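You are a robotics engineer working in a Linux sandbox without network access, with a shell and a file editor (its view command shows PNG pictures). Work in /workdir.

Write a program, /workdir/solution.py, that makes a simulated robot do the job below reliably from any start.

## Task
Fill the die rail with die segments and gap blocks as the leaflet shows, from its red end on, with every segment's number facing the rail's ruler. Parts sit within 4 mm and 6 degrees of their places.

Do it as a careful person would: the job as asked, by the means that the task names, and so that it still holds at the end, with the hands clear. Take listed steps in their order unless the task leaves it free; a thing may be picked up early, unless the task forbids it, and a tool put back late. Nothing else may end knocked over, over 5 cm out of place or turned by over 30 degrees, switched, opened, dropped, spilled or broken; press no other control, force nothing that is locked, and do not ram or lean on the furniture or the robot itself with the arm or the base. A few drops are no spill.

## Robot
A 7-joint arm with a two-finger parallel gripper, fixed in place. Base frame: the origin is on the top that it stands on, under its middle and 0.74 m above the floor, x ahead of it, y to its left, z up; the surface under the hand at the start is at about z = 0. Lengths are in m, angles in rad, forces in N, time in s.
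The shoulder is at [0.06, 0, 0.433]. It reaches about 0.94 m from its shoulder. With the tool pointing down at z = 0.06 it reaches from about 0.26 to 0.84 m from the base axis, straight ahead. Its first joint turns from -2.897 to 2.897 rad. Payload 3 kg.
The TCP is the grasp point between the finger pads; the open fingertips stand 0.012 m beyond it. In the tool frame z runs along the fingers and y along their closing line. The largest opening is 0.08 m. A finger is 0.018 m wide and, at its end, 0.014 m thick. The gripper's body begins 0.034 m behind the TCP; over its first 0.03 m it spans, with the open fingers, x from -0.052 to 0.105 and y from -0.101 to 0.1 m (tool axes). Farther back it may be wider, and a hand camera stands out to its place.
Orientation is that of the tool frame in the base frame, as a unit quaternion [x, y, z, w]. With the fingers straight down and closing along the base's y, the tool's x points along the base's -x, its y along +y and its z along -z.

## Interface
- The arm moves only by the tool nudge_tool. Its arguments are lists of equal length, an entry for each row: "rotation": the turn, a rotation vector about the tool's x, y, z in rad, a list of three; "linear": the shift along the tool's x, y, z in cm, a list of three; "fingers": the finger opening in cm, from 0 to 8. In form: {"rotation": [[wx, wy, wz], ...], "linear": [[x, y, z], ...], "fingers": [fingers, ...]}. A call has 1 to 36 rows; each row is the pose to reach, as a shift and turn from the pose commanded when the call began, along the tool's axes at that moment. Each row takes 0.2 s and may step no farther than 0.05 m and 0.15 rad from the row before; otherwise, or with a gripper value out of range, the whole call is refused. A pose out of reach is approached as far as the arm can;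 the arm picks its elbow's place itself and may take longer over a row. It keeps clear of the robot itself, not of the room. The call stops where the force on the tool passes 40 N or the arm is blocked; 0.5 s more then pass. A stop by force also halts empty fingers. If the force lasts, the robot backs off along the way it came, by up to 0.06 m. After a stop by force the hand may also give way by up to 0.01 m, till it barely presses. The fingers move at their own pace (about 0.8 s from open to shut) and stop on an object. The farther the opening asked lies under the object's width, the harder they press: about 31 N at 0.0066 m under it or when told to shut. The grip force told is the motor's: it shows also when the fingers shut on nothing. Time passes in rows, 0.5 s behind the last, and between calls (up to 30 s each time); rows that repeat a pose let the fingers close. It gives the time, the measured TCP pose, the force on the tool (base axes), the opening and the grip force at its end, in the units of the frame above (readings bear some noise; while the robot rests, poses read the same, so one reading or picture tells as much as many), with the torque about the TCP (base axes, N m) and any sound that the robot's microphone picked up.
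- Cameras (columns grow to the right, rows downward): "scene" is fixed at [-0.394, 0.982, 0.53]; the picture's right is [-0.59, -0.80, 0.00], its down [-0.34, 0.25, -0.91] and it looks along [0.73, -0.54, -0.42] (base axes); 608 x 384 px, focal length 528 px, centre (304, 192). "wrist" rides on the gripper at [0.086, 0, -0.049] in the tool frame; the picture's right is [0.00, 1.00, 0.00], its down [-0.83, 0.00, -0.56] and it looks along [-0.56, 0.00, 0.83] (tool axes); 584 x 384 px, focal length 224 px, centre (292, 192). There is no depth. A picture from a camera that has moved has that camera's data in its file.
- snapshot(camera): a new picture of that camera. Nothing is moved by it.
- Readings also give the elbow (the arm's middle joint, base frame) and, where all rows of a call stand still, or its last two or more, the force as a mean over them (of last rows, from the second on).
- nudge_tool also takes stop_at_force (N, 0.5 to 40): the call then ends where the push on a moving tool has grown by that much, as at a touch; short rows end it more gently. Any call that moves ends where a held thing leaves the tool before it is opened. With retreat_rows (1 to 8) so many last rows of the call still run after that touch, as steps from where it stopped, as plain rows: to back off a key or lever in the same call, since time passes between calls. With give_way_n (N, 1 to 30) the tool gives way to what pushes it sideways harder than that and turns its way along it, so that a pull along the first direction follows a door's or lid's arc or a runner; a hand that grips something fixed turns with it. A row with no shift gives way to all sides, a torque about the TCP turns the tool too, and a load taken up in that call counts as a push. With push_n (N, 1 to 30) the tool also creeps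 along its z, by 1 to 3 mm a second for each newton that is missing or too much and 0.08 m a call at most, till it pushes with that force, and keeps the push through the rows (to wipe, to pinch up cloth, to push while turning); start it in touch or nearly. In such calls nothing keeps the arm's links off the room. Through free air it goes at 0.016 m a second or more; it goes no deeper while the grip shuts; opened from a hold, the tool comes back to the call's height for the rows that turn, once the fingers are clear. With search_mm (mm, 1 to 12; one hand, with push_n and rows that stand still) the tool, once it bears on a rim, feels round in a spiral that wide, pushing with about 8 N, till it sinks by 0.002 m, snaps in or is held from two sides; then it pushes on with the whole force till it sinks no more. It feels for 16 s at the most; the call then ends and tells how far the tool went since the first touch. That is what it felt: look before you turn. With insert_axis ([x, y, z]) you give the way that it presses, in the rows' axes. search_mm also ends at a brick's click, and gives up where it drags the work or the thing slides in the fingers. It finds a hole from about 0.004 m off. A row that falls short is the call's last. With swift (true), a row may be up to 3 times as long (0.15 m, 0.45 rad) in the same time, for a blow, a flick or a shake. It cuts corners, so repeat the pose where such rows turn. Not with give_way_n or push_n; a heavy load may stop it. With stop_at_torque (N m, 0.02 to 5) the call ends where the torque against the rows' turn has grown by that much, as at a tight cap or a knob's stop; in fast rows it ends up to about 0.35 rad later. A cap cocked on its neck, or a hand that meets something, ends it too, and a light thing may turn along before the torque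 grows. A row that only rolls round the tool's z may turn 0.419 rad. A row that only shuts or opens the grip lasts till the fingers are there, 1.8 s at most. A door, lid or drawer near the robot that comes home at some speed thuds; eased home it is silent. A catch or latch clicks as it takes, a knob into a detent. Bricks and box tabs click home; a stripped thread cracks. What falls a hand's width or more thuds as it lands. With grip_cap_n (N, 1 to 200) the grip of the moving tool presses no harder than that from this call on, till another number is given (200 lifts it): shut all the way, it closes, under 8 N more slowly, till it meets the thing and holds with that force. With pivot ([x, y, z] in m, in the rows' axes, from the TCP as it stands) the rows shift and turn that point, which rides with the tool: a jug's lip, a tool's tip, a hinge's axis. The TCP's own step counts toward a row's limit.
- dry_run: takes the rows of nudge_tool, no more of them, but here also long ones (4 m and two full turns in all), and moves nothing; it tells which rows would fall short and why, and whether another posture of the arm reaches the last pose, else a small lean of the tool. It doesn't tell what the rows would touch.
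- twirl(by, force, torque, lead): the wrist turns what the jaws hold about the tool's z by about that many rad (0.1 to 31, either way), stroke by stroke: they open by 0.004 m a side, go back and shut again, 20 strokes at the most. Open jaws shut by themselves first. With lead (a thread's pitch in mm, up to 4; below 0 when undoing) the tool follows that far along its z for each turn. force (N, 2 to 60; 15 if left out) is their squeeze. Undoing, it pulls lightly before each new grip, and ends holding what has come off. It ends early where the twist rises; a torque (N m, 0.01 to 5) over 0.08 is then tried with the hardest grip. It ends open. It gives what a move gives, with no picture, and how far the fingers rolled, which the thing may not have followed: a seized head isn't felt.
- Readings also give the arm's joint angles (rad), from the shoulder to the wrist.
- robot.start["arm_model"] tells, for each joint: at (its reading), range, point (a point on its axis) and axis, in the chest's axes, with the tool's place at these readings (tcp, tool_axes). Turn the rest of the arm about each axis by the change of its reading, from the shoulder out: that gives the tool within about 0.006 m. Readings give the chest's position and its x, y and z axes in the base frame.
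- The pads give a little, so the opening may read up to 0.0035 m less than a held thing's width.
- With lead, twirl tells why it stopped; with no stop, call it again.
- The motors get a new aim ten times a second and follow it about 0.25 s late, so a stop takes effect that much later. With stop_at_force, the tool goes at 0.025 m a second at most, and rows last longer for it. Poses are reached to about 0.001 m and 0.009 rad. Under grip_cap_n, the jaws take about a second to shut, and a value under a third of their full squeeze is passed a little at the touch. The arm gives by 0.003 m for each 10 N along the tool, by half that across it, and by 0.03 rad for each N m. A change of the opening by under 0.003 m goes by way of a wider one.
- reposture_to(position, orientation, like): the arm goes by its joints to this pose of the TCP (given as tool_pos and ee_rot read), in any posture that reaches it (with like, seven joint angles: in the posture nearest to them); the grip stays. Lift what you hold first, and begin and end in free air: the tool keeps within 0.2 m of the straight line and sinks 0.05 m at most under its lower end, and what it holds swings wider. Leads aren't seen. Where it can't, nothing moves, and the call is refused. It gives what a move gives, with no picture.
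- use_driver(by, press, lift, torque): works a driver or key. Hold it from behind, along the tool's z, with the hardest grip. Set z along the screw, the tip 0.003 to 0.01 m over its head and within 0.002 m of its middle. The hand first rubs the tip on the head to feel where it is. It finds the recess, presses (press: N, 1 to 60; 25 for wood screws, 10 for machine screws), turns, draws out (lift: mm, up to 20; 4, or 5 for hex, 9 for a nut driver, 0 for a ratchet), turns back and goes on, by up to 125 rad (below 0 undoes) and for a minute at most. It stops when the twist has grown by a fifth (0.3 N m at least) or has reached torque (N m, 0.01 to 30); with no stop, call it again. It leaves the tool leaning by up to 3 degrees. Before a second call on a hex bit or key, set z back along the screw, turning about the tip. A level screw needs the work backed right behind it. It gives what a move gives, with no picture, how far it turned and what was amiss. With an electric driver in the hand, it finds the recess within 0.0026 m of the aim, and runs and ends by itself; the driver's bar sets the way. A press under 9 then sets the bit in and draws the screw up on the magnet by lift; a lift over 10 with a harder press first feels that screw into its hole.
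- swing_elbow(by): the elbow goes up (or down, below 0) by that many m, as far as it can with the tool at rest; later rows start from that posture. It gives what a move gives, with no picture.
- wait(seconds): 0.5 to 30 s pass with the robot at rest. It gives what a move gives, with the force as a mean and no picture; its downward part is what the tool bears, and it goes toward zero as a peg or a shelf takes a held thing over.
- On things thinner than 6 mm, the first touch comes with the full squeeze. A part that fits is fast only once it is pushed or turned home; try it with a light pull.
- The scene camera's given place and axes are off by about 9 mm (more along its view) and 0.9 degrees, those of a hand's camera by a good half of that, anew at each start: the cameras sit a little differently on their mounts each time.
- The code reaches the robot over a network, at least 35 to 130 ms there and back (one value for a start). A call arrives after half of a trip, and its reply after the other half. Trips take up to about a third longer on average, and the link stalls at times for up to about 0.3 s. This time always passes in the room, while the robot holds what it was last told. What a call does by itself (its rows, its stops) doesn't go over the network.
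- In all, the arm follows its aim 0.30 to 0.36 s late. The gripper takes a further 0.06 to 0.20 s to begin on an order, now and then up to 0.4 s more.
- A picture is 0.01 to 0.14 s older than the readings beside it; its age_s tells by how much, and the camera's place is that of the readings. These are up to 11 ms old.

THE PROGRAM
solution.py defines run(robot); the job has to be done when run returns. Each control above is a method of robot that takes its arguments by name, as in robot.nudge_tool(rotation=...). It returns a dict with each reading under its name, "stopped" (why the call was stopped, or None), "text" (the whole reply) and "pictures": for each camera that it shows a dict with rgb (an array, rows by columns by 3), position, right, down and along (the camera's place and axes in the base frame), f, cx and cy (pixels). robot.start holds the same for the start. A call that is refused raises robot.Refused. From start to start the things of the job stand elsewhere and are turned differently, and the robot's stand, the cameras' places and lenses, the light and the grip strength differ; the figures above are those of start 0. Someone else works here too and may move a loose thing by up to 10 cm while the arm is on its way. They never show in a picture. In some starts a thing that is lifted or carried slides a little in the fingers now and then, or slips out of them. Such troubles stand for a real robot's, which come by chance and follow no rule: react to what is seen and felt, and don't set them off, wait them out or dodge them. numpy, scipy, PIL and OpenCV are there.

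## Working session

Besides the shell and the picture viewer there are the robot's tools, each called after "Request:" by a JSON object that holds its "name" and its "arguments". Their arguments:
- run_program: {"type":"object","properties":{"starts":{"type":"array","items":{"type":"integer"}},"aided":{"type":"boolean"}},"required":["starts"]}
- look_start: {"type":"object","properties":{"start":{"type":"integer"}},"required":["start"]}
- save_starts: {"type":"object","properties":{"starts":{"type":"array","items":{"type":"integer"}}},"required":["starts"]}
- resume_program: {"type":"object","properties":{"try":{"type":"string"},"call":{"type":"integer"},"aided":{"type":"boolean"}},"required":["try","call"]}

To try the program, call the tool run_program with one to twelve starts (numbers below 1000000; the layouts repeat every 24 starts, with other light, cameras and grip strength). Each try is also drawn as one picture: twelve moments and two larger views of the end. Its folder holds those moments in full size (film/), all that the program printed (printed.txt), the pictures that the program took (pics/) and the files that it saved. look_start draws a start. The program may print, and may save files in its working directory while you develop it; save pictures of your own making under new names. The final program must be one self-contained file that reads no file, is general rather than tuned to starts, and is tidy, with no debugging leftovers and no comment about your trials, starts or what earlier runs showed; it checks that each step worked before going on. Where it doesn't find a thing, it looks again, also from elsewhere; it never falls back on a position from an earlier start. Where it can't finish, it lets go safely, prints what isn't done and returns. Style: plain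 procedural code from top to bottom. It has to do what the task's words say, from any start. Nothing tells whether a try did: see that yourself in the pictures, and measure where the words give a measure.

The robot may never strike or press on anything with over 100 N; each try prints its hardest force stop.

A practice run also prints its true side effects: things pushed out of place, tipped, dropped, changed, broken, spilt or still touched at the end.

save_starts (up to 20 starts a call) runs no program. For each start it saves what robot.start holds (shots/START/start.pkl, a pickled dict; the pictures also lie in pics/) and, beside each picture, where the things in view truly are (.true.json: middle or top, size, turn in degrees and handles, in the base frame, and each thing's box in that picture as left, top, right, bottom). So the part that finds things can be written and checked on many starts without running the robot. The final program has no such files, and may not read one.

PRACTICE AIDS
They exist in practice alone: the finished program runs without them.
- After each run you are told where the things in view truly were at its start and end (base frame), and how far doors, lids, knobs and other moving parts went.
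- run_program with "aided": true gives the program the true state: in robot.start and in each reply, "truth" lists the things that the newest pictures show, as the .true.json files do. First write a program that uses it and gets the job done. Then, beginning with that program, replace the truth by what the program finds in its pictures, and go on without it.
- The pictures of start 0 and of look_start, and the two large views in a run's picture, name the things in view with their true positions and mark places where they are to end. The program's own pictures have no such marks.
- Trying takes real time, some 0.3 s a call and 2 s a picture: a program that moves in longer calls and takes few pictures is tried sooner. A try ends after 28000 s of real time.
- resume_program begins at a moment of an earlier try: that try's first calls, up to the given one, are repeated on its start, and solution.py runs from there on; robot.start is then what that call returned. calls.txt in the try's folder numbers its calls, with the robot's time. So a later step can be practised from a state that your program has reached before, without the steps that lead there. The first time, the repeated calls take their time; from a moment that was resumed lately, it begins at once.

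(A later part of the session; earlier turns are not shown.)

```bash
cd /workdir; cat src/a_head.py src/b_shapes.py src/c_arm.py src/d_move.py
```

```text
"""Fill the die rail with die segments and gap blocks as the leaflet shows.

The hand camera finds the rail, the racks, the leaflet and the parts by matching
their shapes, and is calibrated on the way. Each part is then gripped, stood up on
a free spot if need be, measured in the fingers, lowered into the rail and slid home.

Lengths are in mm and poses are 4 x 4 matrices; the robot's units appear only where
it is called. A box is a pose with three half sizes.
"""
from functools import lru_cache
from itertools import product
from types import SimpleNamespace

import cv2
import numpy as np
from scipy.sparse.csgraph import dijkstra
from scipy.spatial.transform import Rotation
from scipy.stats import qmc

X, Y, Z = np.eye(3)


# ---------------------------------------------------------------- poses and boxes

def pose(shift=(0, 0, 0), turn=(0, 0, 0)):
    """Poses from shifts and rotation vectors in degrees; both may be stacks."""
    shift, turn = np.broadcast_arrays(np.asarray(shift, float), np.asarray(turn, float))
    out = np.zeros(shift.shape[:-1] + (4, 4))
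    matrices = Rotation.from_rotvec(np.radians(turn).reshape(-1, 3)).as_matrix()
    out[..., :3, :3] = matrices.reshape(shift.shape + (3,))
    out[..., :3, 3] = shift
    out[..., 3, 3] = 1
    return out


def flat(x, y, yaw, z=0.0):
    """Poses that stand level on the table."""
    x, y, z, yaw = np.broadcast_arrays(x, y, z, yaw)
    return pose(np.stack([x, y, z], -1), yaw[..., None] * Z)


def frame(origin, y_axis, z_axis):
    """Poses with the given z axis and, as near as it can be, the given y axis."""
    origin, y_axis, z_axis = np.broadcast_arrays(origin, y_axis, unit(z_axis))
    x_axis = unit(np.cross(y_axis, z_axis))
    out = pose(origin)
    out[..., :3, :3] = np.stack([x_axis, np.cross(z_axis, x_axis), z_axis], -1)
    return out


def inverse(at):
    return np.linalg.inv(at)


def place(at, points):
    return points @ at[..., :3, :3].swapaxes(-1, -2) + at[..., None, :3, 3]


def length(vectors):
    return np.linalg.norm(vectors, axis=-1)


def unit(vectors):
    return vectors / np.maximum(length(vectors), 1e-9)[..., None]


def turn_of(at):
    """Rotation vectors of poses, in degrees."""
    vectors = Rotation.from_matrix(at[..., :3, :3].reshape(-1, 3, 3)).as_rotvec(degrees=True)
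    return vectors.reshape(at.shape[:-2] + (3,))


def heading(vector):
    return np.degrees(np.arctan2(vector[..., 1], vector[..., 0]))


def bearing(degrees):
    angle = np.radians(degrees)
    return np.stack([np.cos(angle), np.sin(angle), 0 * angle], -1)


def combinations(*axes):
    """Every combination of the values, as one array for each axis."""
    return [values.ravel() for values in np.meshgrid(*axes, indexing="ij")]


def boxes(*spans):
    """Boxes from rows of (x0, x1, y0, y1, z0, z1)."""
    spans = np.array(spans, float).reshape(-1, 3, 2)
    return pose(spans.mean(-1)), np.abs(spans[..., 1] - spans[..., 0]) / 2


def joined(groups):
    return tuple(np.concatenate(column) for column in zip(*groups))


def moved(at, group, grow=0.0):
    return at @ group[0], group[1] + grow


def separation(first, first_half, second, second_half, enough):
    """How far pairs of boxes are apart at least; below zero where they overlap."""
    back = first[:, :3, :3].swapaxes(1, 2)
    turn = np.moveaxis(back @ second[:, :3, :3], 0, -1).copy()
    shift = np.moveaxis(back @ (second[:, :3, 3:] - first[:, :3, 3:]), 0, -1).copy()
    size, a, b = np.abs(turn), first_half.T[:, None].copy(), second_half.T[None].copy()
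    apart = np.maximum((np.abs(shift) - a - (size * b).sum(1, keepdims=True)).max((0, 1)),
                       (np.abs((turn * shift).sum(0)) - b[0] - (size * a).sum(0)).max(0))
    close = apart < enough
    turn, shift, size, a, b = (values[..., close] for values in (turn, shift, size, a, b))
    one, two = [1, 2, 0], [2, 0, 1]
    edges = (np.abs(shift[two] * turn[one] - shift[one] * turn[two]) - a[one] * size[two] - a[two] * size[one]
             - b[:, one] * size[:, two] - b[:, two] * size[:, one])
    sine = np.sqrt(np.maximum(1 - turn ** 2, 1e-9))
    apart[close] = np.maximum(apart[close], np.where(sine > 0.05, edges / sine, -np.inf).max((0, 1)))
    return apart


def clearance(movers, halves, obstacles, enough=12.0):
    """The least room between each row of boxes and the obstacles, up to enough."""
    still, still_half = obstacles
    halves = np.broadcast_to(halves, movers.shape[:2] + (3,))
    backs = np.float32(inverse(still)[:, :3]).transpose(2, 1, 0).reshape(4, -1)
    local = (np.float32(movers[..., 3]).reshape(-1, 4) @ backs).reshape(movers.shape[:2] + (3, len(still)))
    outside = (np.maximum(np.abs(local) - np.float32(still_half.T), 0) ** 2).sum(2)
    row, box, other = np.nonzero(outside < (length(halves)[..., None] + enough) ** 2)
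    room = np.full(len(movers), float(enough))
    if len(row):
        apart = separation(movers[row, box], halves[row, box], still[other], still_half[other], enough)
        np.minimum.at(room, row, apart)
    return room


def ray_hits(origins, rays, at, half):
    """How many ray lengths away each ray enters the box; infinite where it misses."""
    start = (origins - at[:3, 3]) @ at[:3, :3]
    pace = 1 / (rays @ at[:3, :3] + 1e-12)
    middle, spread = -start * pace, half * np.abs(pace)
    low, high = middle - spread, middle + spread
    enter = np.maximum(np.maximum(low[..., 0], low[..., 1]), low[..., 2])
    leave = np.minimum(np.minimum(high[..., 0], high[..., 1]), high[..., 2])
    return np.where((enter < leave) & (leave > 0), enter, np.inf)


# ---------------------------------------------------------------- shapes

# Length and label tone (see tones_of) of each kind of part. A part's x runs along its length,
# its z up from the foot of its tang, and its number faces -y.
KINDS = {"orange": (15, (-0.3, -0.12, 0.77)), "teal": (18, (-0.4, 0.08, -0.25)),
         "white": (20, (0.25, -0.19, 0.07)), "purple": (25, (-0.65, -0.67, -0.08)),
         "green": (30, (-0.55, 0.35, 0.04)), "black": (35, (-1.15, -0.15, 0.06)),
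         "blue": (40, (-0.75, -0.22, -0.46)), "pink": (45, (0.07, -0.51, 0.22)),
         "red": (50, (-0.85, -0.67, 0.67)), "gap": (25, (-0.15, 0.37, 0.82))}
DARK_INK = "orange", "white", "pink"
HALF_WIDTH, TANG = 16.0, 12.0
RAIL_ROOM, RAIL_TOP, RACK_TOP = 268.0, 35.0, 21.0
BOARD = pose((0, 0, 6), 60 * X)
BOARD_WIDTH, BOARD_HEIGHT = 420.0, 300.0
SKIN_PATCH, RIM_PITCH = 7.0, 2.5
# The turns in which a part can rest: upright, on a side, on an end, leaning or on its crest.
RESTING = np.array([0 * X, 90 * X, -90 * X, 90 * Y, -90 * Y, 49 * X, -49 * X, 180 * X])
SIDES = unit(np.array([way for way in product(range(-3, 4), repeat=3) if max(np.abs(way)) == 3], float))


def block(y0, y1, z0, z1):
    return [(y0, z0), (y1, z0), (y1, z1), (y0, z1)]


def grooved(half_width, top, half_groove, floor):
    return [(-half_width, 0), (half_width, 0), (half_width, top), (half_groove, top),
            (half_groove, floor), (-half_groove, floor), (-half_groove, top), (-half_width, top)]


def sides_of(profile):
    """The corners, sides and outward normals of a profile (y, z) that runs anticlockwise."""
    corners = np.insert(np.array(profile, float), 0, 0, 1)
    sides = np.roll(corners, -1, 0) - corners
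    return corners, sides, unit(np.cross(sides, X))


def rim_of(pitch, *prisms):
    """Points on the edges of prisms (profile, x0, x1), each with its edge's way and two faces."""
    rows = []
    for profile, start, end in prisms:
        corners, sides, normals = sides_of(profile)
        for corner, side, normal, before in zip(corners, sides, normals, np.roll(normals, 1, 0)):
            for x, way, other in ((start, (end - start) * X, before), (start, side, -X), (end, side, X)):
                count = min(int(length(way) / pitch) + 1, 24)
                rows += [(corner + x * X + way * (k + 0.5) / count, unit(way), normal, other)
                         for k in range(count)]
    return np.array(rows)


def rail_shape():
    """The rail: x runs from the inner face of its red end, and its ruler faces -y."""
    ends = [(-20, 0), (RAIL_ROOM, RAIL_ROOM + 20)]
    return SimpleNamespace(
        rim=rim_of(4, (grooved(25.7, RAIL_TOP, 8.2, RAIL_TOP - TANG), 0, RAIL_ROOM),
                   *[(block(-26, 26, 0, 49.3), *end) for end in ends]),
        solid=boxes((0, RAIL_ROOM, -26, -7.5, 0, RAIL_TOP), (0, RAIL_ROOM, 7.5, 26, 0, RAIL_TOP),
                    (-42, RAIL_ROOM + 42, -13, 13, 0, 8), *[(*end, -26, 26, 0, 49.5) for end in ends]))


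def rack_shape():
    return SimpleNamespace(
        rim=rim_of(4, (grooved(30, RACK_TOP, 7.7, RACK_TOP - TANG), -200, 200)),
        solid=boxes((-200, 200, -30, -7.5, 0, RACK_TOP), (-200, 200, 7.5, 30, 0, RACK_TOP),
                    (-200, 200, -7.5, 7.5, 0, RACK_TOP - TANG)))


def leaflet_shape():
    """The leaning board: x runs along its lower edge, and its print faces -y."""
    half, top = BOARD_WIDTH / 2, place(BOARD, BOARD_HEIGHT * Y[None])[0]
    return SimpleNamespace(
        rim=rim_of(4, ([(0, 6), (3.5, 4), top[1:] + (3.5, -2), top[1:]], -half, half)),
        solid=joined([moved(BOARD, boxes((-half, half, 0, BOARD_HEIGHT, -5, 0))),
                      boxes((-half, half, 5, 193, 0, 6))]))


@lru_cache
def part_shape(kind):
    """A part's edges and boxes, and points spread over its skin with their normals and paints."""
    half = KINDS[kind][0] / 2
    crest = [(16, 30), (-16, 30)] if kind == "gap" else \
        [(16, 42), (13, 42), (6, 35), (-1, 42), (-5, 42), (-9, 38), (-13, 42), (-16, 42)]
    profile = [(-6.5, 0), (6.5, 0), (6.5, TANG), (16, TANG), *crest, (-16, TANG), (-6.5, TANG)]
    top = crest[0][1]
    corners, sides, normals = sides_of(profile)
    spread = qmc.Halton(2, scramble=False).random(2000)[1:]
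    marks = np.concatenate([[0], np.cumsum(length(sides))])
    round_it, along = (spread[:int(2 * half * marks[-1] / SKIN_PATCH)] * (marks[-1], 2 * half)).T
    side = np.searchsorted(marks, round_it) - 1
    walls = corners[side] + unit(sides[side]) * (round_it - marks[side])[:, None] + np.outer(along - half, X)
    cap = spread[:int(32 * top / SKIN_PATCH)] * (32, top) - (16, 0)
    cap = np.array([(0, *point) for point in cap if cv2.pointPolygonTest(np.float32(profile), point, False) > 0])
    groups = [(walls, normals[side]), (cap + half * X, 0 * cap + X), (cap - half * X, 0 * cap - X)]
    order = np.argsort(np.concatenate([np.linspace(0, 1, len(points)) for points, _ in groups]))
    skin, facing = (column[order] for column in joined(groups))
    x, y, z = skin.T
    painted = (y < -13) & (z > 16) & (facing[:, 0] == 0) | (y > 15.9) & (np.hypot(x, z - 32.5) < 5.5)
    core = boxes((-half, half, -16, 16, TANG, min(top, 35)), (-half, half, -6.5, 6.5, 0, TANG))
    rim = rim_of(RIM_PITCH, (profile, -half, half))
    rim = rim[np.argsort(spread[:len(rim), 0])]
    skin_seen, rim_seen = (np.all([np.isinf(ray_hits(points, SIDES[:, None], *box)) for box in zip(*core)], 0)
                           for points in (skin + 0.3 * facing, rim[:, 0] + 0.3 * (rim[:, 2] + rim[:, 3])))
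    corners = np.concatenate([corners + half * X, corners - half * X])
    rests = pose(turn=RESTING) @ pose(-0.55 * top * Z)
    return SimpleNamespace(
        half=half, top=top, core=core, rim=rim, rim_seen=rim_seen & ((rim[:, 2:] @ SIDES.T).max(1).T > 0.12),
        solid=boxes((-half, half, -16, 16, TANG, top), (-half, half, -6.5, 6.5, 0, TANG)),
        jaws=boxes((-half, half, -16, 16, TANG, min(top, 39)), (-half, half, -16, 16, TANG, top),
                   (-half, half, -6.5, 6.5, 0, top)), weight_at=0.55 * top * Z,
        corners=corners, rests=pose(-place(rests, corners)[..., 2].min(1, keepdims=True) * Z) @ rests,
        skin=skin, facing=facing, painted=painted | (kind == "gap"), skin_seen=skin_seen)


RAIL, RACK, LEAFLET = rail_shape(), rack_shape(), leaflet_shape()
# The red end and the table under the mat, in the rail's frame.
RED_END, TABLE = boxes((-22, 2, -28, 28, 0, 52)), boxes((-480, 748, -328, 505, -1, 0))


# ---------------------------------------------------------------- the arm

SHOULDER = np.array([60.0, 0, 433])
ARM_LENGTH, WRIST_OFFSET, WRIST_BACK = 718.0, 88.0, 207.0
STAND = boxes((-200, 148, -140, 215, 68, 100), (-110, 110, -110, 110, 0, 68),
              (-100, 135, -80, 80, 100, 240), (-10, 130, -75, 75, 240, 500),
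              (-205, -125, 125, 205, 100, 1500))
HAND = joined([boxes((-23, 23, -103, 103, -116, -33), (-54, -20, -24, 24, -90, -43),
                     (20, 92, -9, 9, -105, -68), (-48, 48, -48, 48, -295, -116),
                     (0, 80, -98, -20, -165, -116)),
               moved(pose((98, 0, -67), -34 * Y), boxes((-17, 17, -17, 17, -17, 17)))])
PAD_WIDTH, PAD_TOP, PAD_TIP = 9.0, -11.0, 12.0
WIDEST = 80.0


def layer(height):
    """All that lies on the table up to a height, as one box."""
    return boxes((-2000, 2000, -2000, 2000, -200, height))


def finger_boxes(opening):
    """The boxes of both fingers in the tool frame, for one opening or a stack of them."""
    spans = [(-PAD_WIDTH, PAD_WIDTH, 0, 15.5, PAD_TOP, PAD_TIP),
             (-10, 10, 9, 22, -19, PAD_TOP), (-11, 11, 13, 29, -34, -19)]
    middles, halves = boxes(*spans)
    middles = middles[:, :3, 3] + np.asarray(opening)[..., None, None] / 2 * Y
    return pose(np.concatenate([middles, middles * (1, -1, 1)], -2)), np.tile(halves, (2, 1))


def arm_from(start):
    """The arm's joints and the boxes round its links, from the model that the robot gives."""
    model = start["arm_model"]
    chest = np.array(start["chest position"]) * 1000
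    points, axes = np.array(model["point"]) * 1000 + chest, unit(np.array(model["axis"]))
    tool = frame(np.array(model["tcp"]) * 1000 + chest, *np.array(model["tool_axes"])[1:])
    forearm = frame(points[5], axes[5], axes[4])
    wrist = frame(points[5], axes[5], axes[6])
    reach = place(inverse(wrist), points[6:])[0, 0]
    links = joined([moved(frame(points[3], axes[3], axes[2]), boxes((-95, 95, -110, 110, -150, 75))),
                    moved(forearm, boxes((-70, 70, -70, 70, -400, -150),
                                         (-62, 62, -15, 135, -230, 62))),
                    moved(wrist, boxes((min(reach, 0) - 58, max(reach, 0) + 58, -62, 58, -90, 58)))])
    low, high = np.array(model["range"]).T
    return SimpleNamespace(zero=np.array(model["at"]), points=points, axes=axes, tool=tool,
                           low=low, high=high, links=links, carriers=[2, 4, 4, 5])


def link_frames(arm, joints):
    """How each link has moved from its place in the model, for a stack of postures."""
    angle = (joints - arm.zero)[..., None, None]
    cross = np.cross(np.eye(3), arm.axes[:, None])
    steps = np.zeros(joints.shape + (4, 4))
    steps[..., :3, :3] = np.eye(3) + np.sin(angle) * cross + (1 - np.cos(angle)) * cross @ cross
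    steps[..., :3, 3] = arm.points - (steps[..., :3, :3] @ arm.points[..., None])[..., 0]
    steps[..., 3, 3] = 1
    for joint in range(1, 7):
        steps[..., joint, :, :] = steps[..., joint - 1, :, :] @ steps[..., joint, :, :]
    return steps


def tool_at(arm, joints):
    return link_frames(arm, joints)[..., 6, :, :] @ arm.tool


def solve_joints(arm, targets, joints, rounds=22, tidy=0.25):
    """Postures that reach the targets, found from the given ones, and which of them do."""
    low, high = arm.low + 0.04, arm.high - 0.04
    low[3] = 0.55
    joints = np.clip(joints, low, high)
    for count in range(rounds + 1):
        frames = link_frames(arm, joints)
        tool = frames[:, 6] @ arm.tool
        turn = targets[:, :3, :3] @ tool[:, :3, :3].swapaxes(1, 2)
        spin = turn[:, [2, 0, 1], [1, 2, 0]] - turn[:, [1, 2, 0], [2, 0, 1]]
        angle = np.arctan2(length(spin), np.einsum("nii->n", turn) - 1)
        miss = np.concatenate([(targets[:, :3, 3] - tool[:, :3, 3]) / 300, unit(spin) * angle[:, None]], 1)
        if count == rounds:
            return joints, length(miss) < 0.003
        axes = (frames[..., :3, :3] @ arm.axes[..., None])[..., 0]
        points = (frames[..., :3, :3] @ arm.points[..., None])[..., 0] + frames[..., :3, 3]
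        slope = np.concatenate([np.cross(axes, tool[:, None, :3, 3] - points) / 300, axes], 2)
        wish = np.maximum(low + 0.3 - joints, 0) - np.maximum(joints - high + 0.3, 0)
        wish[:, 3] *= joints[:, 3] > 1.5
        wish[:, [2, 4]] -= joints[:, [2, 4]] * (0.25, 0.1)
        wish *= 4 * tidy * (count < rounds - 6)
        free = np.ones_like(joints)
        for _ in range(2):
            used = slope * free[..., None]
            rest = miss - np.einsum("nji,nj->ni", used, wish)
            force = np.linalg.solve(used.swapaxes(1, 2) @ used + 3e-4 * np.eye(6), rest[..., None])
            step = (used @ force)[..., 0] + wish * free
            free = free * ~(((joints >= high) & (step > 0)) | ((joints <= low) & (step < 0)))
        step *= np.minimum(1, 0.5 / (np.abs(step).max(1, keepdims=True) + 1e-9))
        joints = np.clip(joints + step, low, high)


def strain(arm, joints):
    """How awkward postures are: the elbow swung out, or a joint near its end."""
    room = np.minimum(joints - arm.low, arm.high - joints)
    return (np.abs(joints[:, 2]) * 0.6 + np.abs(joints[:, 4]) * 0.2
            + 6 * np.maximum(0.25 - room, 0).sum(1) + 2 * np.maximum(0.9 - joints[:, 3], 0))


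def in_reach(targets):
    """Which tool poses the arm is long enough for."""
    shoulder = place(inverse(targets), SHOULDER[None])[:, 0]
    return np.hypot(shoulder[:, 2] + WRIST_BACK, length(shoulder[:, :2]) - WRIST_OFFSET) < ARM_LENGTH


def postures(arm, targets):
    """The easiest elbow-up posture for each target and its strain; infinite if there is none."""
    best, cost = np.tile(arm.zero, (len(targets), 1)), np.full(len(targets), np.inf)
    wrist = place(targets, -WRIST_BACK * Z[None])[:, 0] - SHOULDER
    side = np.radians(heading(wrist))
    stretch = np.clip((length(wrist[:, :2]) - 300) / 500, 0, 1)
    roll = side - np.radians(heading(targets[:, :3, 1]) - 90)
    roll = (roll - arm.low[6] + 0.28) % (2 * np.pi) + arm.low[6] - 0.28
    for swing in (0, 0.9, -0.9):
        todo = np.nonzero((cost > 0.8) & in_reach(targets))[0]
        if not len(todo):
            break
        seeds = np.array([0, 0.3, swing, 2.7, 0, 0.3, 0]) + np.outer(stretch[todo], (0, 1, 0, -1.7, 0, 0.8, 0))
        seeds[:, 0], seeds[:, 6] = side[todo] - swing, roll[todo]
        joints, found = solve_joints(arm, targets[todo], seeds)
        found &= (np.abs(joints[:, 2]) < 1.7) & (np.abs(joints[:, 1]) < 1.6)
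        effort = np.where(found, strain(arm, joints), np.inf)
        better = effort < cost[todo]
        best[todo[better]], cost[todo[better]] = joints[better], effort[better]
    return best, cost


def hand_room(tools, opening, obstacles, load=None, enough=12.0):
    """The room round the hand, its fingers and the boxes that it holds, at each tool pose."""
    fingers, halves = finger_boxes(opening)
    room = np.minimum(clearance(tools[:, None] @ fingers, halves, obstacles, enough),
                      clearance(tools[:, None] @ HAND[0], HAND[1], obstacles, enough))
    if load is not None:
        room = np.minimum(room, clearance(tools[:, None] @ load[0], load[1], obstacles, enough))
    return room


def arm_room(arm, joints, obstacles):
    frames = link_frames(arm, joints)[:, arm.carriers]
    return clearance(frames @ arm.links[0], arm.links[1], obstacles)


# ---------------------------------------------------------------- moving

def note(world, reply):
    """Take over the readings of a reply."""
    world.tool = pose(np.array(reply["tool_pos"]) * 1000,
                      Rotation.from_quat(reply["ee_rot"]).as_rotvec(degrees=True))
    world.joints = np.array(reply["joint angles"])
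    world.gap = reply["finger_gap"] * 1000
    world.force = np.array(reply.get("mean force", reply["contact_force"]))  # DEV


def arrived(world, target, reply):
    """Whether a move ended at its target. The next one counts from there, or else from where it stopped."""
    note(world, reply)
    there = not reply["stopped"] and length(world.tool[:3, 3] - target[:3, 3]) < 6
    world.aim = target if there else world.tool
    if not there: print('    short', length(world.tool[:3, 3] - target[:3, 3]).round(1), (reply["stopped"] or reply["text"][-200:])[:90], 'call', len(world.robot.log) - 1)  # DEV
    return there


def raised(at, height):
    return pose(np.multiply.outer(height, Z)) @ at


def glide(world, target, step=20.0, **options):
    """Move the tool straight to a pose nearby; true if it got there."""
    way = inverse(world.aim) @ target
    shift, turn = way[:3, 3], np.radians(turn_of(way))
    rows = min(int(max(length(shift) / step, length(turn) / 0.1)) + 1, 35)
    shares = np.minimum(np.arange(1, rows + 2) / rows, 1)[:, None]
    return arrived(world, target, world.robot.nudge_tool(
        rotation=(shares * turn).tolist(), linear=(shares * shift / 10).tolist(),
        fingers=[world.opening / 10] * len(shares), **options))


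def set_fingers(world, opening):
    world.opening = float(opening)
    note(world, world.robot.nudge_tool(rotation=[[0, 0, 0]] * 3, linear=[[0, 0, 0]] * 3,
                                       fingers=[world.opening / 10] * 3))


def still_holding(world):
    return world.gap > world.width - 6


def load_of(world):
    """The boxes of the part in the hand, in the tool frame."""
    return None if world.held is None else moved(world.hold, world.held.shape.solid)


def room_at(world, joints, obstacles):
    """The room round the whole arm and its load, in each of the postures."""
    opening = world.opening if world.held is None else world.gap
    return np.minimum(hand_room(tool_at(world.arm, joints), opening, obstacles, load_of(world)),
                      arm_room(world.arm, joints, obstacles))


def way_between(first, last, step):
    return np.linspace(first, last, int(np.abs(last - first).max() / step) + 2)


def stopovers(world, goal):
    """Postures to go round obstacles by: up and back from both ends of a way, and just clear or drawn in along it."""
    seeds, targets = [], []
    for index, joints in enumerate(np.linspace(world.joints, goal, 6)):
        tool = tool_at(world.arm, joints)
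        outward = unit((tool[:3, 3] - SHOULDER) * (1, 1, 0))
        spots = SHOULDER * (1, 1, 0) + np.outer((310, 370, 460, 370), outward) + np.outer((250, 180, 170, 420), Z)
        targets += list(frame(spots, tool[:3, 1], -Z))
        room = hand_room(tool[None], world.opening, layer(world.floor), load_of(world), 300)[0]
        targets += [raised(tool, 25 - room)]
        if index in (0, 5):
            shifts = np.array([(40, 0), (110, 0), (240, 0), (25, -50), (60, -130)]) @ [Z, outward]
            targets += list(pose(shifts) @ tool) + list(tool @ pose(np.outer((-50, -130), Z)))
        seeds += [joints] * (len(targets) - len(seeds))
    found, good = solve_joints(world.arm, np.array(targets), np.array(seeds))
    return found[good]


def route(world, goal):
    """The shortest clear way to a posture, low if a part is carried, as a list of postures; None if there is none."""
    obstacles = joined([world.walls, layer(world.floor)])
    nodes = np.concatenate([[world.joints, goal], stopovers(world, goal)])
    needed = np.minimum(room_at(world, nodes, obstacles) - 3, 8)
    useful = (needed > 5) | (np.arange(len(nodes)) < 2)
    nodes, needed = nodes[useful], needed[useful]
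    costs = np.abs(nodes[:, None] - nodes) @ (1, 1.5, 0.6, 1.2, 0.3, 0.4, 0.2) + 0.1
    if world.held is not None:
        costs += np.maximum(tool_at(world.arm, nodes)[:, 2, 3] - 140, 0) / 120
    checked = set()
    while True:
        before = dijkstra(costs, indices=1, return_predecessors=True)[1]
        if before[0] < 0:
            return None
        way = [0]
        while way[-1] != 1:
            way.append(before[way[-1]])
        legs = [leg for leg in zip(way, way[1:]) if leg not in checked]
        if not legs:
            return nodes[way[1:]]
        for a, b in legs:
            checked.add((a, b))
            if room_at(world, way_between(nodes[a], nodes[b], 0.02), obstacles).min() < min(needed[[a, b]]):
                costs[a, b] = costs[b, a] = np.inf


def travel(world, goal):
    """Go to a posture by a clear way, in hops that are short and gentle if a part is carried; true if it was reached."""
    if np.abs(goal - world.joints).max() < 0.03:
        return True
    way = route(world, goal)
    if way is None:
        print('    no route')  # DEV
        return False
    for stop in way:
        hops = (np.abs(stop - world.joints) / (0.8, 0.5, 0.8, 0.6, 1.2, 0.9, 3)).max()
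        if world.held is not None:
            hops = max(hops, length(np.diff(tool_at(world.arm, np.linspace(world.joints, stop, 9))[:, :3, 3], axis=0)).sum() / 90)
        for joints in np.linspace(world.joints, stop, int(hops) + 2)[1:]:
            target = tool_at(world.arm, joints)
            try:
                reply = world.robot.reposture_to(
                    position=(target[:3, 3] / 1000).tolist(), like=joints.tolist(),
                    orientation=Rotation.from_matrix(target[:3, :3]).as_quat().tolist())
            except world.robot.Refused:
                print('    refused', world.robot.log[-1][2])  # DEV
                return False
            if not arrived(world, target, reply) or world.held is not None and not still_holding(world):
                return False
    return True
```

```bash
cd /workdir; cat src/e_see.py src/f_fixtures.py
```

```text
# ---------------------------------------------------------------- pictures

MAT = np.array([4.4, 0.245, -0.03], np.float32)
HAND_ROWS = 3


def tones_of(rgb):
    """Colours as brightness, greenness and warmth, all logarithmic."""
    mixing = np.array([[0.3, -0.5, 0.5], [0.5, 1, 0], [0.2, -0.5, -0.5]], np.float32)
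    return np.log(np.asarray(rgb, np.float32) + 4) @ mixing


def view_from(world, picture):
    """A picture of the hand camera, with the tone that the mat has in it."""
    given = frame(np.array(picture["position"]) * 1000, np.array(picture["down"]), np.array(picture["along"]))
    rgb = cv2.GaussianBlur(np.array(picture["rgb"], np.float32), (0, 0), 0.6)
    tones = tones_of(rgb)
    mat = (np.abs(tones[..., 1] - MAT[1]) < 0.07) & (np.abs(tones[..., 2]) < 0.17)
    if mat.mean() > 0.04:
        world.mat = np.median(tones[mat], 0)
    return SimpleNamespace(given=given, at=given @ world.mount, rgb=rgb, mat=world.mat,
                           focal=picture["f"], centre=np.array([picture["cx"], picture["cy"]]) - 0.5,
                           size=np.array(rgb.shape[1::-1]) - (0, HAND_ROWS),
                           fingers=moved(world.tool, finger_boxes(world.gap), 2))


def project(view, points):
    """The pixels and depths of points."""
    local = (points - view.at[:3, 3]) @ view.at[:3, :3]
    depth = np.maximum(local[..., 2], 1)
    return local[..., :2] * (view.focal / depth[..., None]) + view.centre, depth


def in_frame(view, pixels, border=3):
    return ((pixels > border) & (pixels < view.size - 1 - border)).all(-1)


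def sample(image, pixels):
    """The image's values at a table of pixels."""
    return cv2.remap(image, pixels.astype(np.float32), None, cv2.INTER_LINEAR, borderMode=cv2.BORDER_REPLICATE)


def tones_at(view, pixels):
    return tones_of(sample(view.rgb, pixels)) - view.mat


def unhidden(eye, points, obstacles, slack=2.0):
    """Which points can be seen from the eye."""
    rays, free = points - eye, np.ones(points.shape[:-1], bool)
    limit = 1 - slack / length(rays)
    for at, half in zip(*obstacles):
        free &= ray_hits(eye, rays, at, half) > limit
    return free


def solids(things, grow=0.0):
    return joined([moved(thing.at, thing.shape.solid, grow) for thing in things])


def visible_rim(view, thing, obstacles):
    """The thing's edge points that the view shows."""
    rim = thing.shape.rim
    points = place(thing.at, rim[:, 0])
    toward = unit(place(inverse(thing.at), view.at[None, :3, 3]) - rim[:, 0])
    shown = ((rim[:, 2:] * toward[:, None]).sum(-1).max(1) > 0.12) & in_frame(view, project(view, points)[0], 4)
    if shown.any():
        shown[shown] = unhidden(view.at[:3, 3], points[shown], joined([obstacles, view.fingers]))
    return rim[shown]


def edge_misses(view, at, rim, reach):
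    """How many pixels off the picture's edges lie from the rim, how clear they are, and how
    many pixels each rim point goes that way for a millimetre along each axis."""
    points = place(at, rim[:, 0])
    pixels, depth = project(view, points)
    across = unit(project(view, points + rim[:, 1] @ at[:3, :3].T)[0] - pixels)[:, ::-1] * (1, -1)
    steps = np.arange(-reach - 1, reach + 1.1, 0.5)
    colours = sample(view.rgb, pixels[:, None] + steps[:, None] * across[:, None])
    change = length(colours[:, 2:] - colours[:, :-2])
    before, middle, after = change[:, :-2], change[:, 1:-1], change[:, 2:]
    peaks = np.sqrt(middle) * (middle >= before) * (middle > after) * np.exp(-(steps[2:-2] / reach) ** 2)
    best = np.arange(len(rim)), peaks.argmax(1)
    between = (after - before)[best] / (4 * middle - 2 * before - 2 * after + 1e-3)[best]
    clear = np.clip((middle[best] - 4) / 16, 0, 1) * (peaks[best] > 0)
    inward = -((pixels - view.centre) * across).sum(1)
    slope = np.column_stack([across * view.focal, inward]) / depth[:, None] @ view.at[:3, :3].T
    return steps[2:-2][best[1]] + 0.5 * np.clip(between, -1, 1), clear, points, slope


def edge_support(thing, views, obstacles):
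    """The share of the thing's visible rim that has an edge on it in the pictures."""
    hits = [np.zeros(8)]
    for view in views:
        rim = visible_rim(view, thing, obstacles)
        if len(rim):
            miss, clear = edge_misses(view, thing.at, rim, 2.5)[:2]
            hits.append((np.abs(miss) < 1.2) & (clear > 0.1))
    return np.concatenate(hits).mean()


def motion_slopes(about, points, slope):
    """The pixels gone for a shift (mm) and a turn (degrees) along the axes of a pose."""
    local = slope @ about[:3, :3]
    return np.hstack([local, np.radians(np.cross(place(inverse(about), points), local))])


def fit_edges(world, things, views, obstacles, reaches, play=(5, 5, 0, 0, 0, 3), axes=None, calibrate=False):
    """Shift the things, and the camera on its mount if asked, till their edges meet the pictures'."""
    scale = np.concatenate([np.tile(play, len(things)), np.repeat((2.0, 0.3), 3) * calibrate])
    pairs = [(view, index, visible_rim(view, thing, obstacles))
             for view in views for index, thing in enumerate(things)]
    for reach in reaches:
        pivots = [pose(thing.at[:3, 3]) @ (np.eye(4) if axes is None else pose(turn=turn_of(axes))) for thing in things]
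        normal, pull = np.eye(len(scale)), np.zeros(len(scale))
        for view, index, rim in pairs:
            if len(rim):
                miss, clear, points, slope = edge_misses(view, things[index].at, rim, reach)
                rows = np.zeros((len(rim), len(scale)))
                rows[:, 6 * index:6 * index + 6] = motion_slopes(pivots[index], points, slope)
                rows[:, -6:] = -motion_slopes(view.at, points, slope)
                rows *= scale
                weight = clear / (1 + (2.5 * miss / reach) ** 2)
                normal += (rows.T * weight) @ rows
                pull += (rows.T * weight) @ miss
        steps = pose(*(np.linalg.solve(normal, pull) * scale * 1.3).reshape(-1, 2, 3).swapaxes(0, 1))
        for thing, pivot, step in zip(things, pivots, steps):
            thing.at = pivot @ step @ inverse(pivot) @ thing.at
        world.mount = world.mount @ steps[-1]
        for view in world.views:
            view.at = view.given @ world.mount


def take_picture(world):
    view = view_from(world, world.robot.snapshot(camera="wrist")["pictures"]["wrist"])
    world.views.append(view)
    return view


def scenery(world):
    """The boxes of all that is fixed."""
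    return joined([STAND] + [solids([thing]) for thing in world.fixtures])


def shows(world, view, points, within):
    """Which of the points a picture shows from above and from near enough."""
    pixels, depth = project(view, points)
    good = (depth < within) & in_frame(view, pixels, 25) & (unit(view.at[:3, 3] - points)[:, 2] > 0.5)
    if good.any():
        good[good] = unhidden(view.at[:3, 3], points[good], joined([scenery(world), view.fingers]), 40)
    return good


def views_of(world, point, within):
    """The pictures that show a point, the newest first and only one from each side."""
    views = []
    for view in world.views[::-1]:
        way = unit(view.at[:3, 3] - point)
        if shows(world, view, point[None], within)[0] \
                and all(way @ unit(other.at[:3, 3] - point) < 0.98 for other in views):
            views.append(view)
    return views


def look_at(world, point, distance, earlier=(), facing=Z, slant=28.0):
    """Take a picture of a point from a side that the earlier pictures lack; true if it was taken."""
    yaw, tilt, roll = combinations(np.arange(0, 360, 30.0), (-18.0, 0, 15, 30), (-20.0, 0, 20))
    tools = flat(0, 0, yaw) @ pose(turn=np.outer(180 + tilt, Y)) @ pose(turn=np.outer(roll, X))
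    back = -tools[:, :3, :3] @ unit(world.camera[:3, 2] - 0.12 * world.camera[:3, 1])
    eyes = point + distance * back
    tools[:, :3, 3] = eyes - tools[:, :3, :3] @ world.camera[:3, 3]
    known = np.array([unit(view.at[:3, 3] - point) for view in earlier] + [-Z])
    fresh = np.degrees(np.arccos(np.clip(back @ known.T, -1, 1))).min(1)
    merit = (np.minimum(fresh, 45) / 25 - np.abs(np.degrees(np.arccos(back @ facing)) - slant) / 30
             - length(turn_of(inverse(world.tool) @ tools)) / 400 - np.abs(roll) / 150)
    obstacles = joined([world.walls, layer(world.floor)])
    usable = (fresh > 12) & (hand_room(tools, world.opening, obstacles, load_of(world)) > 11)
    usable &= unhidden(eyes, np.broadcast_to(point, eyes.shape), scenery(world), 25)
    order = [index for index in np.argsort(-merit) if usable[index]]
    for first in range(0, len(order), 20):
        batch = order[first:first + 20]
        joints, effort = postures(world.arm, tools[batch])
        for best in np.argsort(effort - merit[batch])[:4]:
            if effort[best] < 1.2 and room_at(world, joints[best:best + 1], obstacles)[0] > 11 \
                    and travel(world, joints[best]):
                take_picture(world)
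                return True
    return False


def cover(world, points, distance, count):
    """See to it that so many pictures show each point from about that near."""
    tries = np.zeros(len(points), int)
    while True:
        reach = distance * 1.3 ** np.maximum(tries - count, 0)
        seen = sum((shows(world, view, points, 1.25 * reach) for view in world.views), 0 * tries)
        wanting = np.nonzero((seen < count) & (tries < count + 3))[0]
        if not len(wanting):
            return
        first = wanting[0]
        group = wanting[length(points[wanting] - points[first]) < (0.8 * distance if tries[first] < count else 1)]
        tries[first] += 1
        look_at(world, points[group].mean(0), reach[first], views_of(world, points[first], 1.25 * reach[first]))


# ---------------------------------------------------------------- rail, racks and leaflet

CELL = 5.0
LEAFLET_TOP, PARTS_TOP = 275.0, 66.0
GREEN, WHITE, DARK, RED = range(4)
# How each fixture looks from above: a height, and patches (look, x0, x1, y0, y1) at that height.
RAIL_LOOK = 36, [(DARK, 10, 280, -15, 15), (RED, -17, -3, -15, 15), (GREEN, -20, 290, -75, -45),
                 (GREEN, -20, 290, 45, 75)]
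RACK_LOOK = 21, [(WHITE, -200, -150, -25, 25), (WHITE, -150, 150, -25, 25), (WHITE, 150, 200, -25, 25),
                 (GREEN, -200, 200, 40, 60), (GREEN, -200, 200, -60, -40),
                 (GREEN, 205, 245, -40, 40), (GREEN, -245, -205, -40, 40)]
LEAFLET_LOOK = 10, [(WHITE, -205, -150, 5, 30), (WHITE, -150, 150, 5, 25), (WHITE, 150, 205, 5, 30),
                    (GREEN, -210, -70, -30, -5), (GREEN, -70, 70, -30, -5), (GREEN, 70, 210, -30, -5),
                    (GREEN, 220, 260, -5, 20), (GREEN, -260, -220, -5, 20), (WHITE, -130, 130, 70, 110)]


def table_map(views, middle, span, height):
    """How green, white, dark and red the table looks from above."""
    steps = np.arange(-span, span + 1, CELL)
    points = middle * (1, 1, 0) + np.stack(np.meshgrid(steps, steps, [height]), -1)[:, :, 0]
    total, weights = np.zeros(points.shape[:2] + (4,)), np.zeros(points.shape[:2])
    for view in views:
        pixels, depth = project(view, points)
        bright, green, warm = np.moveaxis(tones_at(view, pixels), -1, 0)
        mat = (np.hypot(green, warm) < 0.1) & (bright < 0.6)
        red = (warm > 0.22) & (green < -0.45)
        looks = np.stack([mat, ~mat & (bright > 0.25), ~mat & ~red & (bright < 0.3), red], -1)
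        seen = in_frame(view, pixels)
        seen[seen] = unhidden(view.at[:3, 3], points[seen], view.fingers)
        weight = seen * (300 / length(points - view.at[:3, 3])) ** 4
        total += looks * weight[..., None]
        weights += weight
    return ((total + 0.3e-4) / (weights[..., None] + 1e-4)).astype(np.float32)


def find_fixtures(views, middle, shape, pattern, count=1):
    """The fixtures of one shape that the pictures show round a point; count of them at most."""
    height, patches = pattern
    looks = table_map(views, middle, 680, height)
    size, found = len(looks), []
    for yaw in range(0, 360, 3):
        turn = cv2.getRotationMatrix2D((size // 2, size // 2), yaw, 1)
        turned = cv2.split(cv2.warpAffine(looks, turn, (size, size)))
        score = np.zeros((size, size), np.float32)
        for look, x0, x1, y0, y1 in patches:
            mean = cv2.blur(turned[look], (int((x1 - x0) / CELL) | 1, int((y1 - y0) / CELL) | 1))
            shift = np.array([[1, 0, -(x0 + x1) / 2 / CELL], [0, 1, -(y0 + y1) / 2 / CELL]])
            score += np.log(cv2.warpAffine(mean, shift, (size, size)) + 0.03)
        for _ in range(count):
            _, best, _, cell = cv2.minMaxLoc(score)
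            cv2.circle(score, cell, int(120 / CELL), -99, -1)
            at = flat(middle[0], middle[1], float(yaw)) @ flat(*(np.array(cell) - size // 2) * CELL, 0.0)
            found.append((np.exp(best / len(patches)), at))
    poses = []
    for score, at in sorted(found, key=lambda entry: -entry[0]):
        if score > 0.78 and all(length(at[:3, 3] - other[:3, 3]) > 300 for other in poses):
            poses.append(at)
            print('found', round(score, 2))  # DEV
    return [SimpleNamespace(shape=shape, at=at) for at in poses[:count]]


def find_rail(world):
    """Look over the table from high up, beginning where the room's camera looks, till the rail is found."""
    scene = world.robot.start["pictures"]["scene"]
    eye, along = np.array(scene["position"]) * 1000, np.array(scene["along"])
    middle = eye + along * (100 - eye[2]) / along[2]
    glide(world, raised(world.tool, max(370 - world.tool[2, 3], 0)), 30)
    for offsets, radius in (((15, -25), 440), ((-65, 0, 50), 380), ((40, 0, -40, -90), 560)):
        for outward in bearing(heading(middle - SHOULDER) + np.array(offsets)):
            spot = SHOULDER * (1, 1, 0) + radius * outward + 360 * Z
            joints, effort = postures(world.arm, frame(spot, np.cross(Z, outward), -Z - 0.3 * outward)[None])
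            if np.isfinite(effort[0]) and travel(world, joints[0]):
                take_picture(world)
        for rail in find_fixtures(world.views, middle, RAIL, RAIL_LOOK):
            return rail
    raise RuntimeError("the rail can't be found")


def bench(world, lengthwise, crosswise, height=20.0):
    """A grid of points laid out from the middle of the rail."""
    grid = combinations(RAIL_ROOM / 2 + np.asarray(lengthwise), crosswise, height)
    return place(world.rail.at, np.column_stack(grid))


def set_walls(world):
    """Keep the arm off its stand, the leaflet and all that lies behind the leaflet."""
    back = place(inverse(world.rail.at) @ world.leaflet.at, 193 * Y[None])[0, 1]
    world.walls = joined([STAND, solids([world.leaflet], 5),
                          moved(world.rail.at, boxes((-2000, 2000, back, back + 200, 0, 2000)))])


def fit_fixtures(world, reaches):
    fit_edges(world, world.fixtures, world.views, solids(world.fixtures, -0.6), reaches, calibrate=True)
    set_walls(world)


def survey(world):
    """Find and measure the rail, the leaflet and the racks, and calibrate the camera on them."""
    world.rail = find_rail(world)
    for count, crosswise in ((2, [130]), (3, [200]), (5, [50, 280])):
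        cover(world, bench(world, np.linspace(-420, 420, 5), crosswise), 400, count)
        middle = bench(world, 0, 150)[0]
        leaflets = find_fixtures(world.views, middle, LEAFLET, LEAFLET_LOOK)
        world.racks = find_fixtures(world.views, middle, RACK, RACK_LOOK, 2)
        if leaflets and len(world.racks) == 2:
            world.leaflet, world.fixtures = leaflets[0], [world.rail] + leaflets + world.racks
            fit_fixtures(world, (12, 12, 10, 10, 8, 8, 6, 6, 4, 4, 3, 3, 2))
            if min(edge_support(thing, world.views, solids(world.fixtures, -0.6)) for thing in world.fixtures) > 0.62:
                break
    else:
        raise RuntimeError("the leaflet or a rack can't be found")
    world.floor = PARTS_TOP
    cover(world, bench(world, (-130, 0, 130), 0, RAIL_TOP), 170, 2)
    fit_fixtures(world, (4, 3, 3, 2, 2, 1.5, 1.5, 1.5))
```

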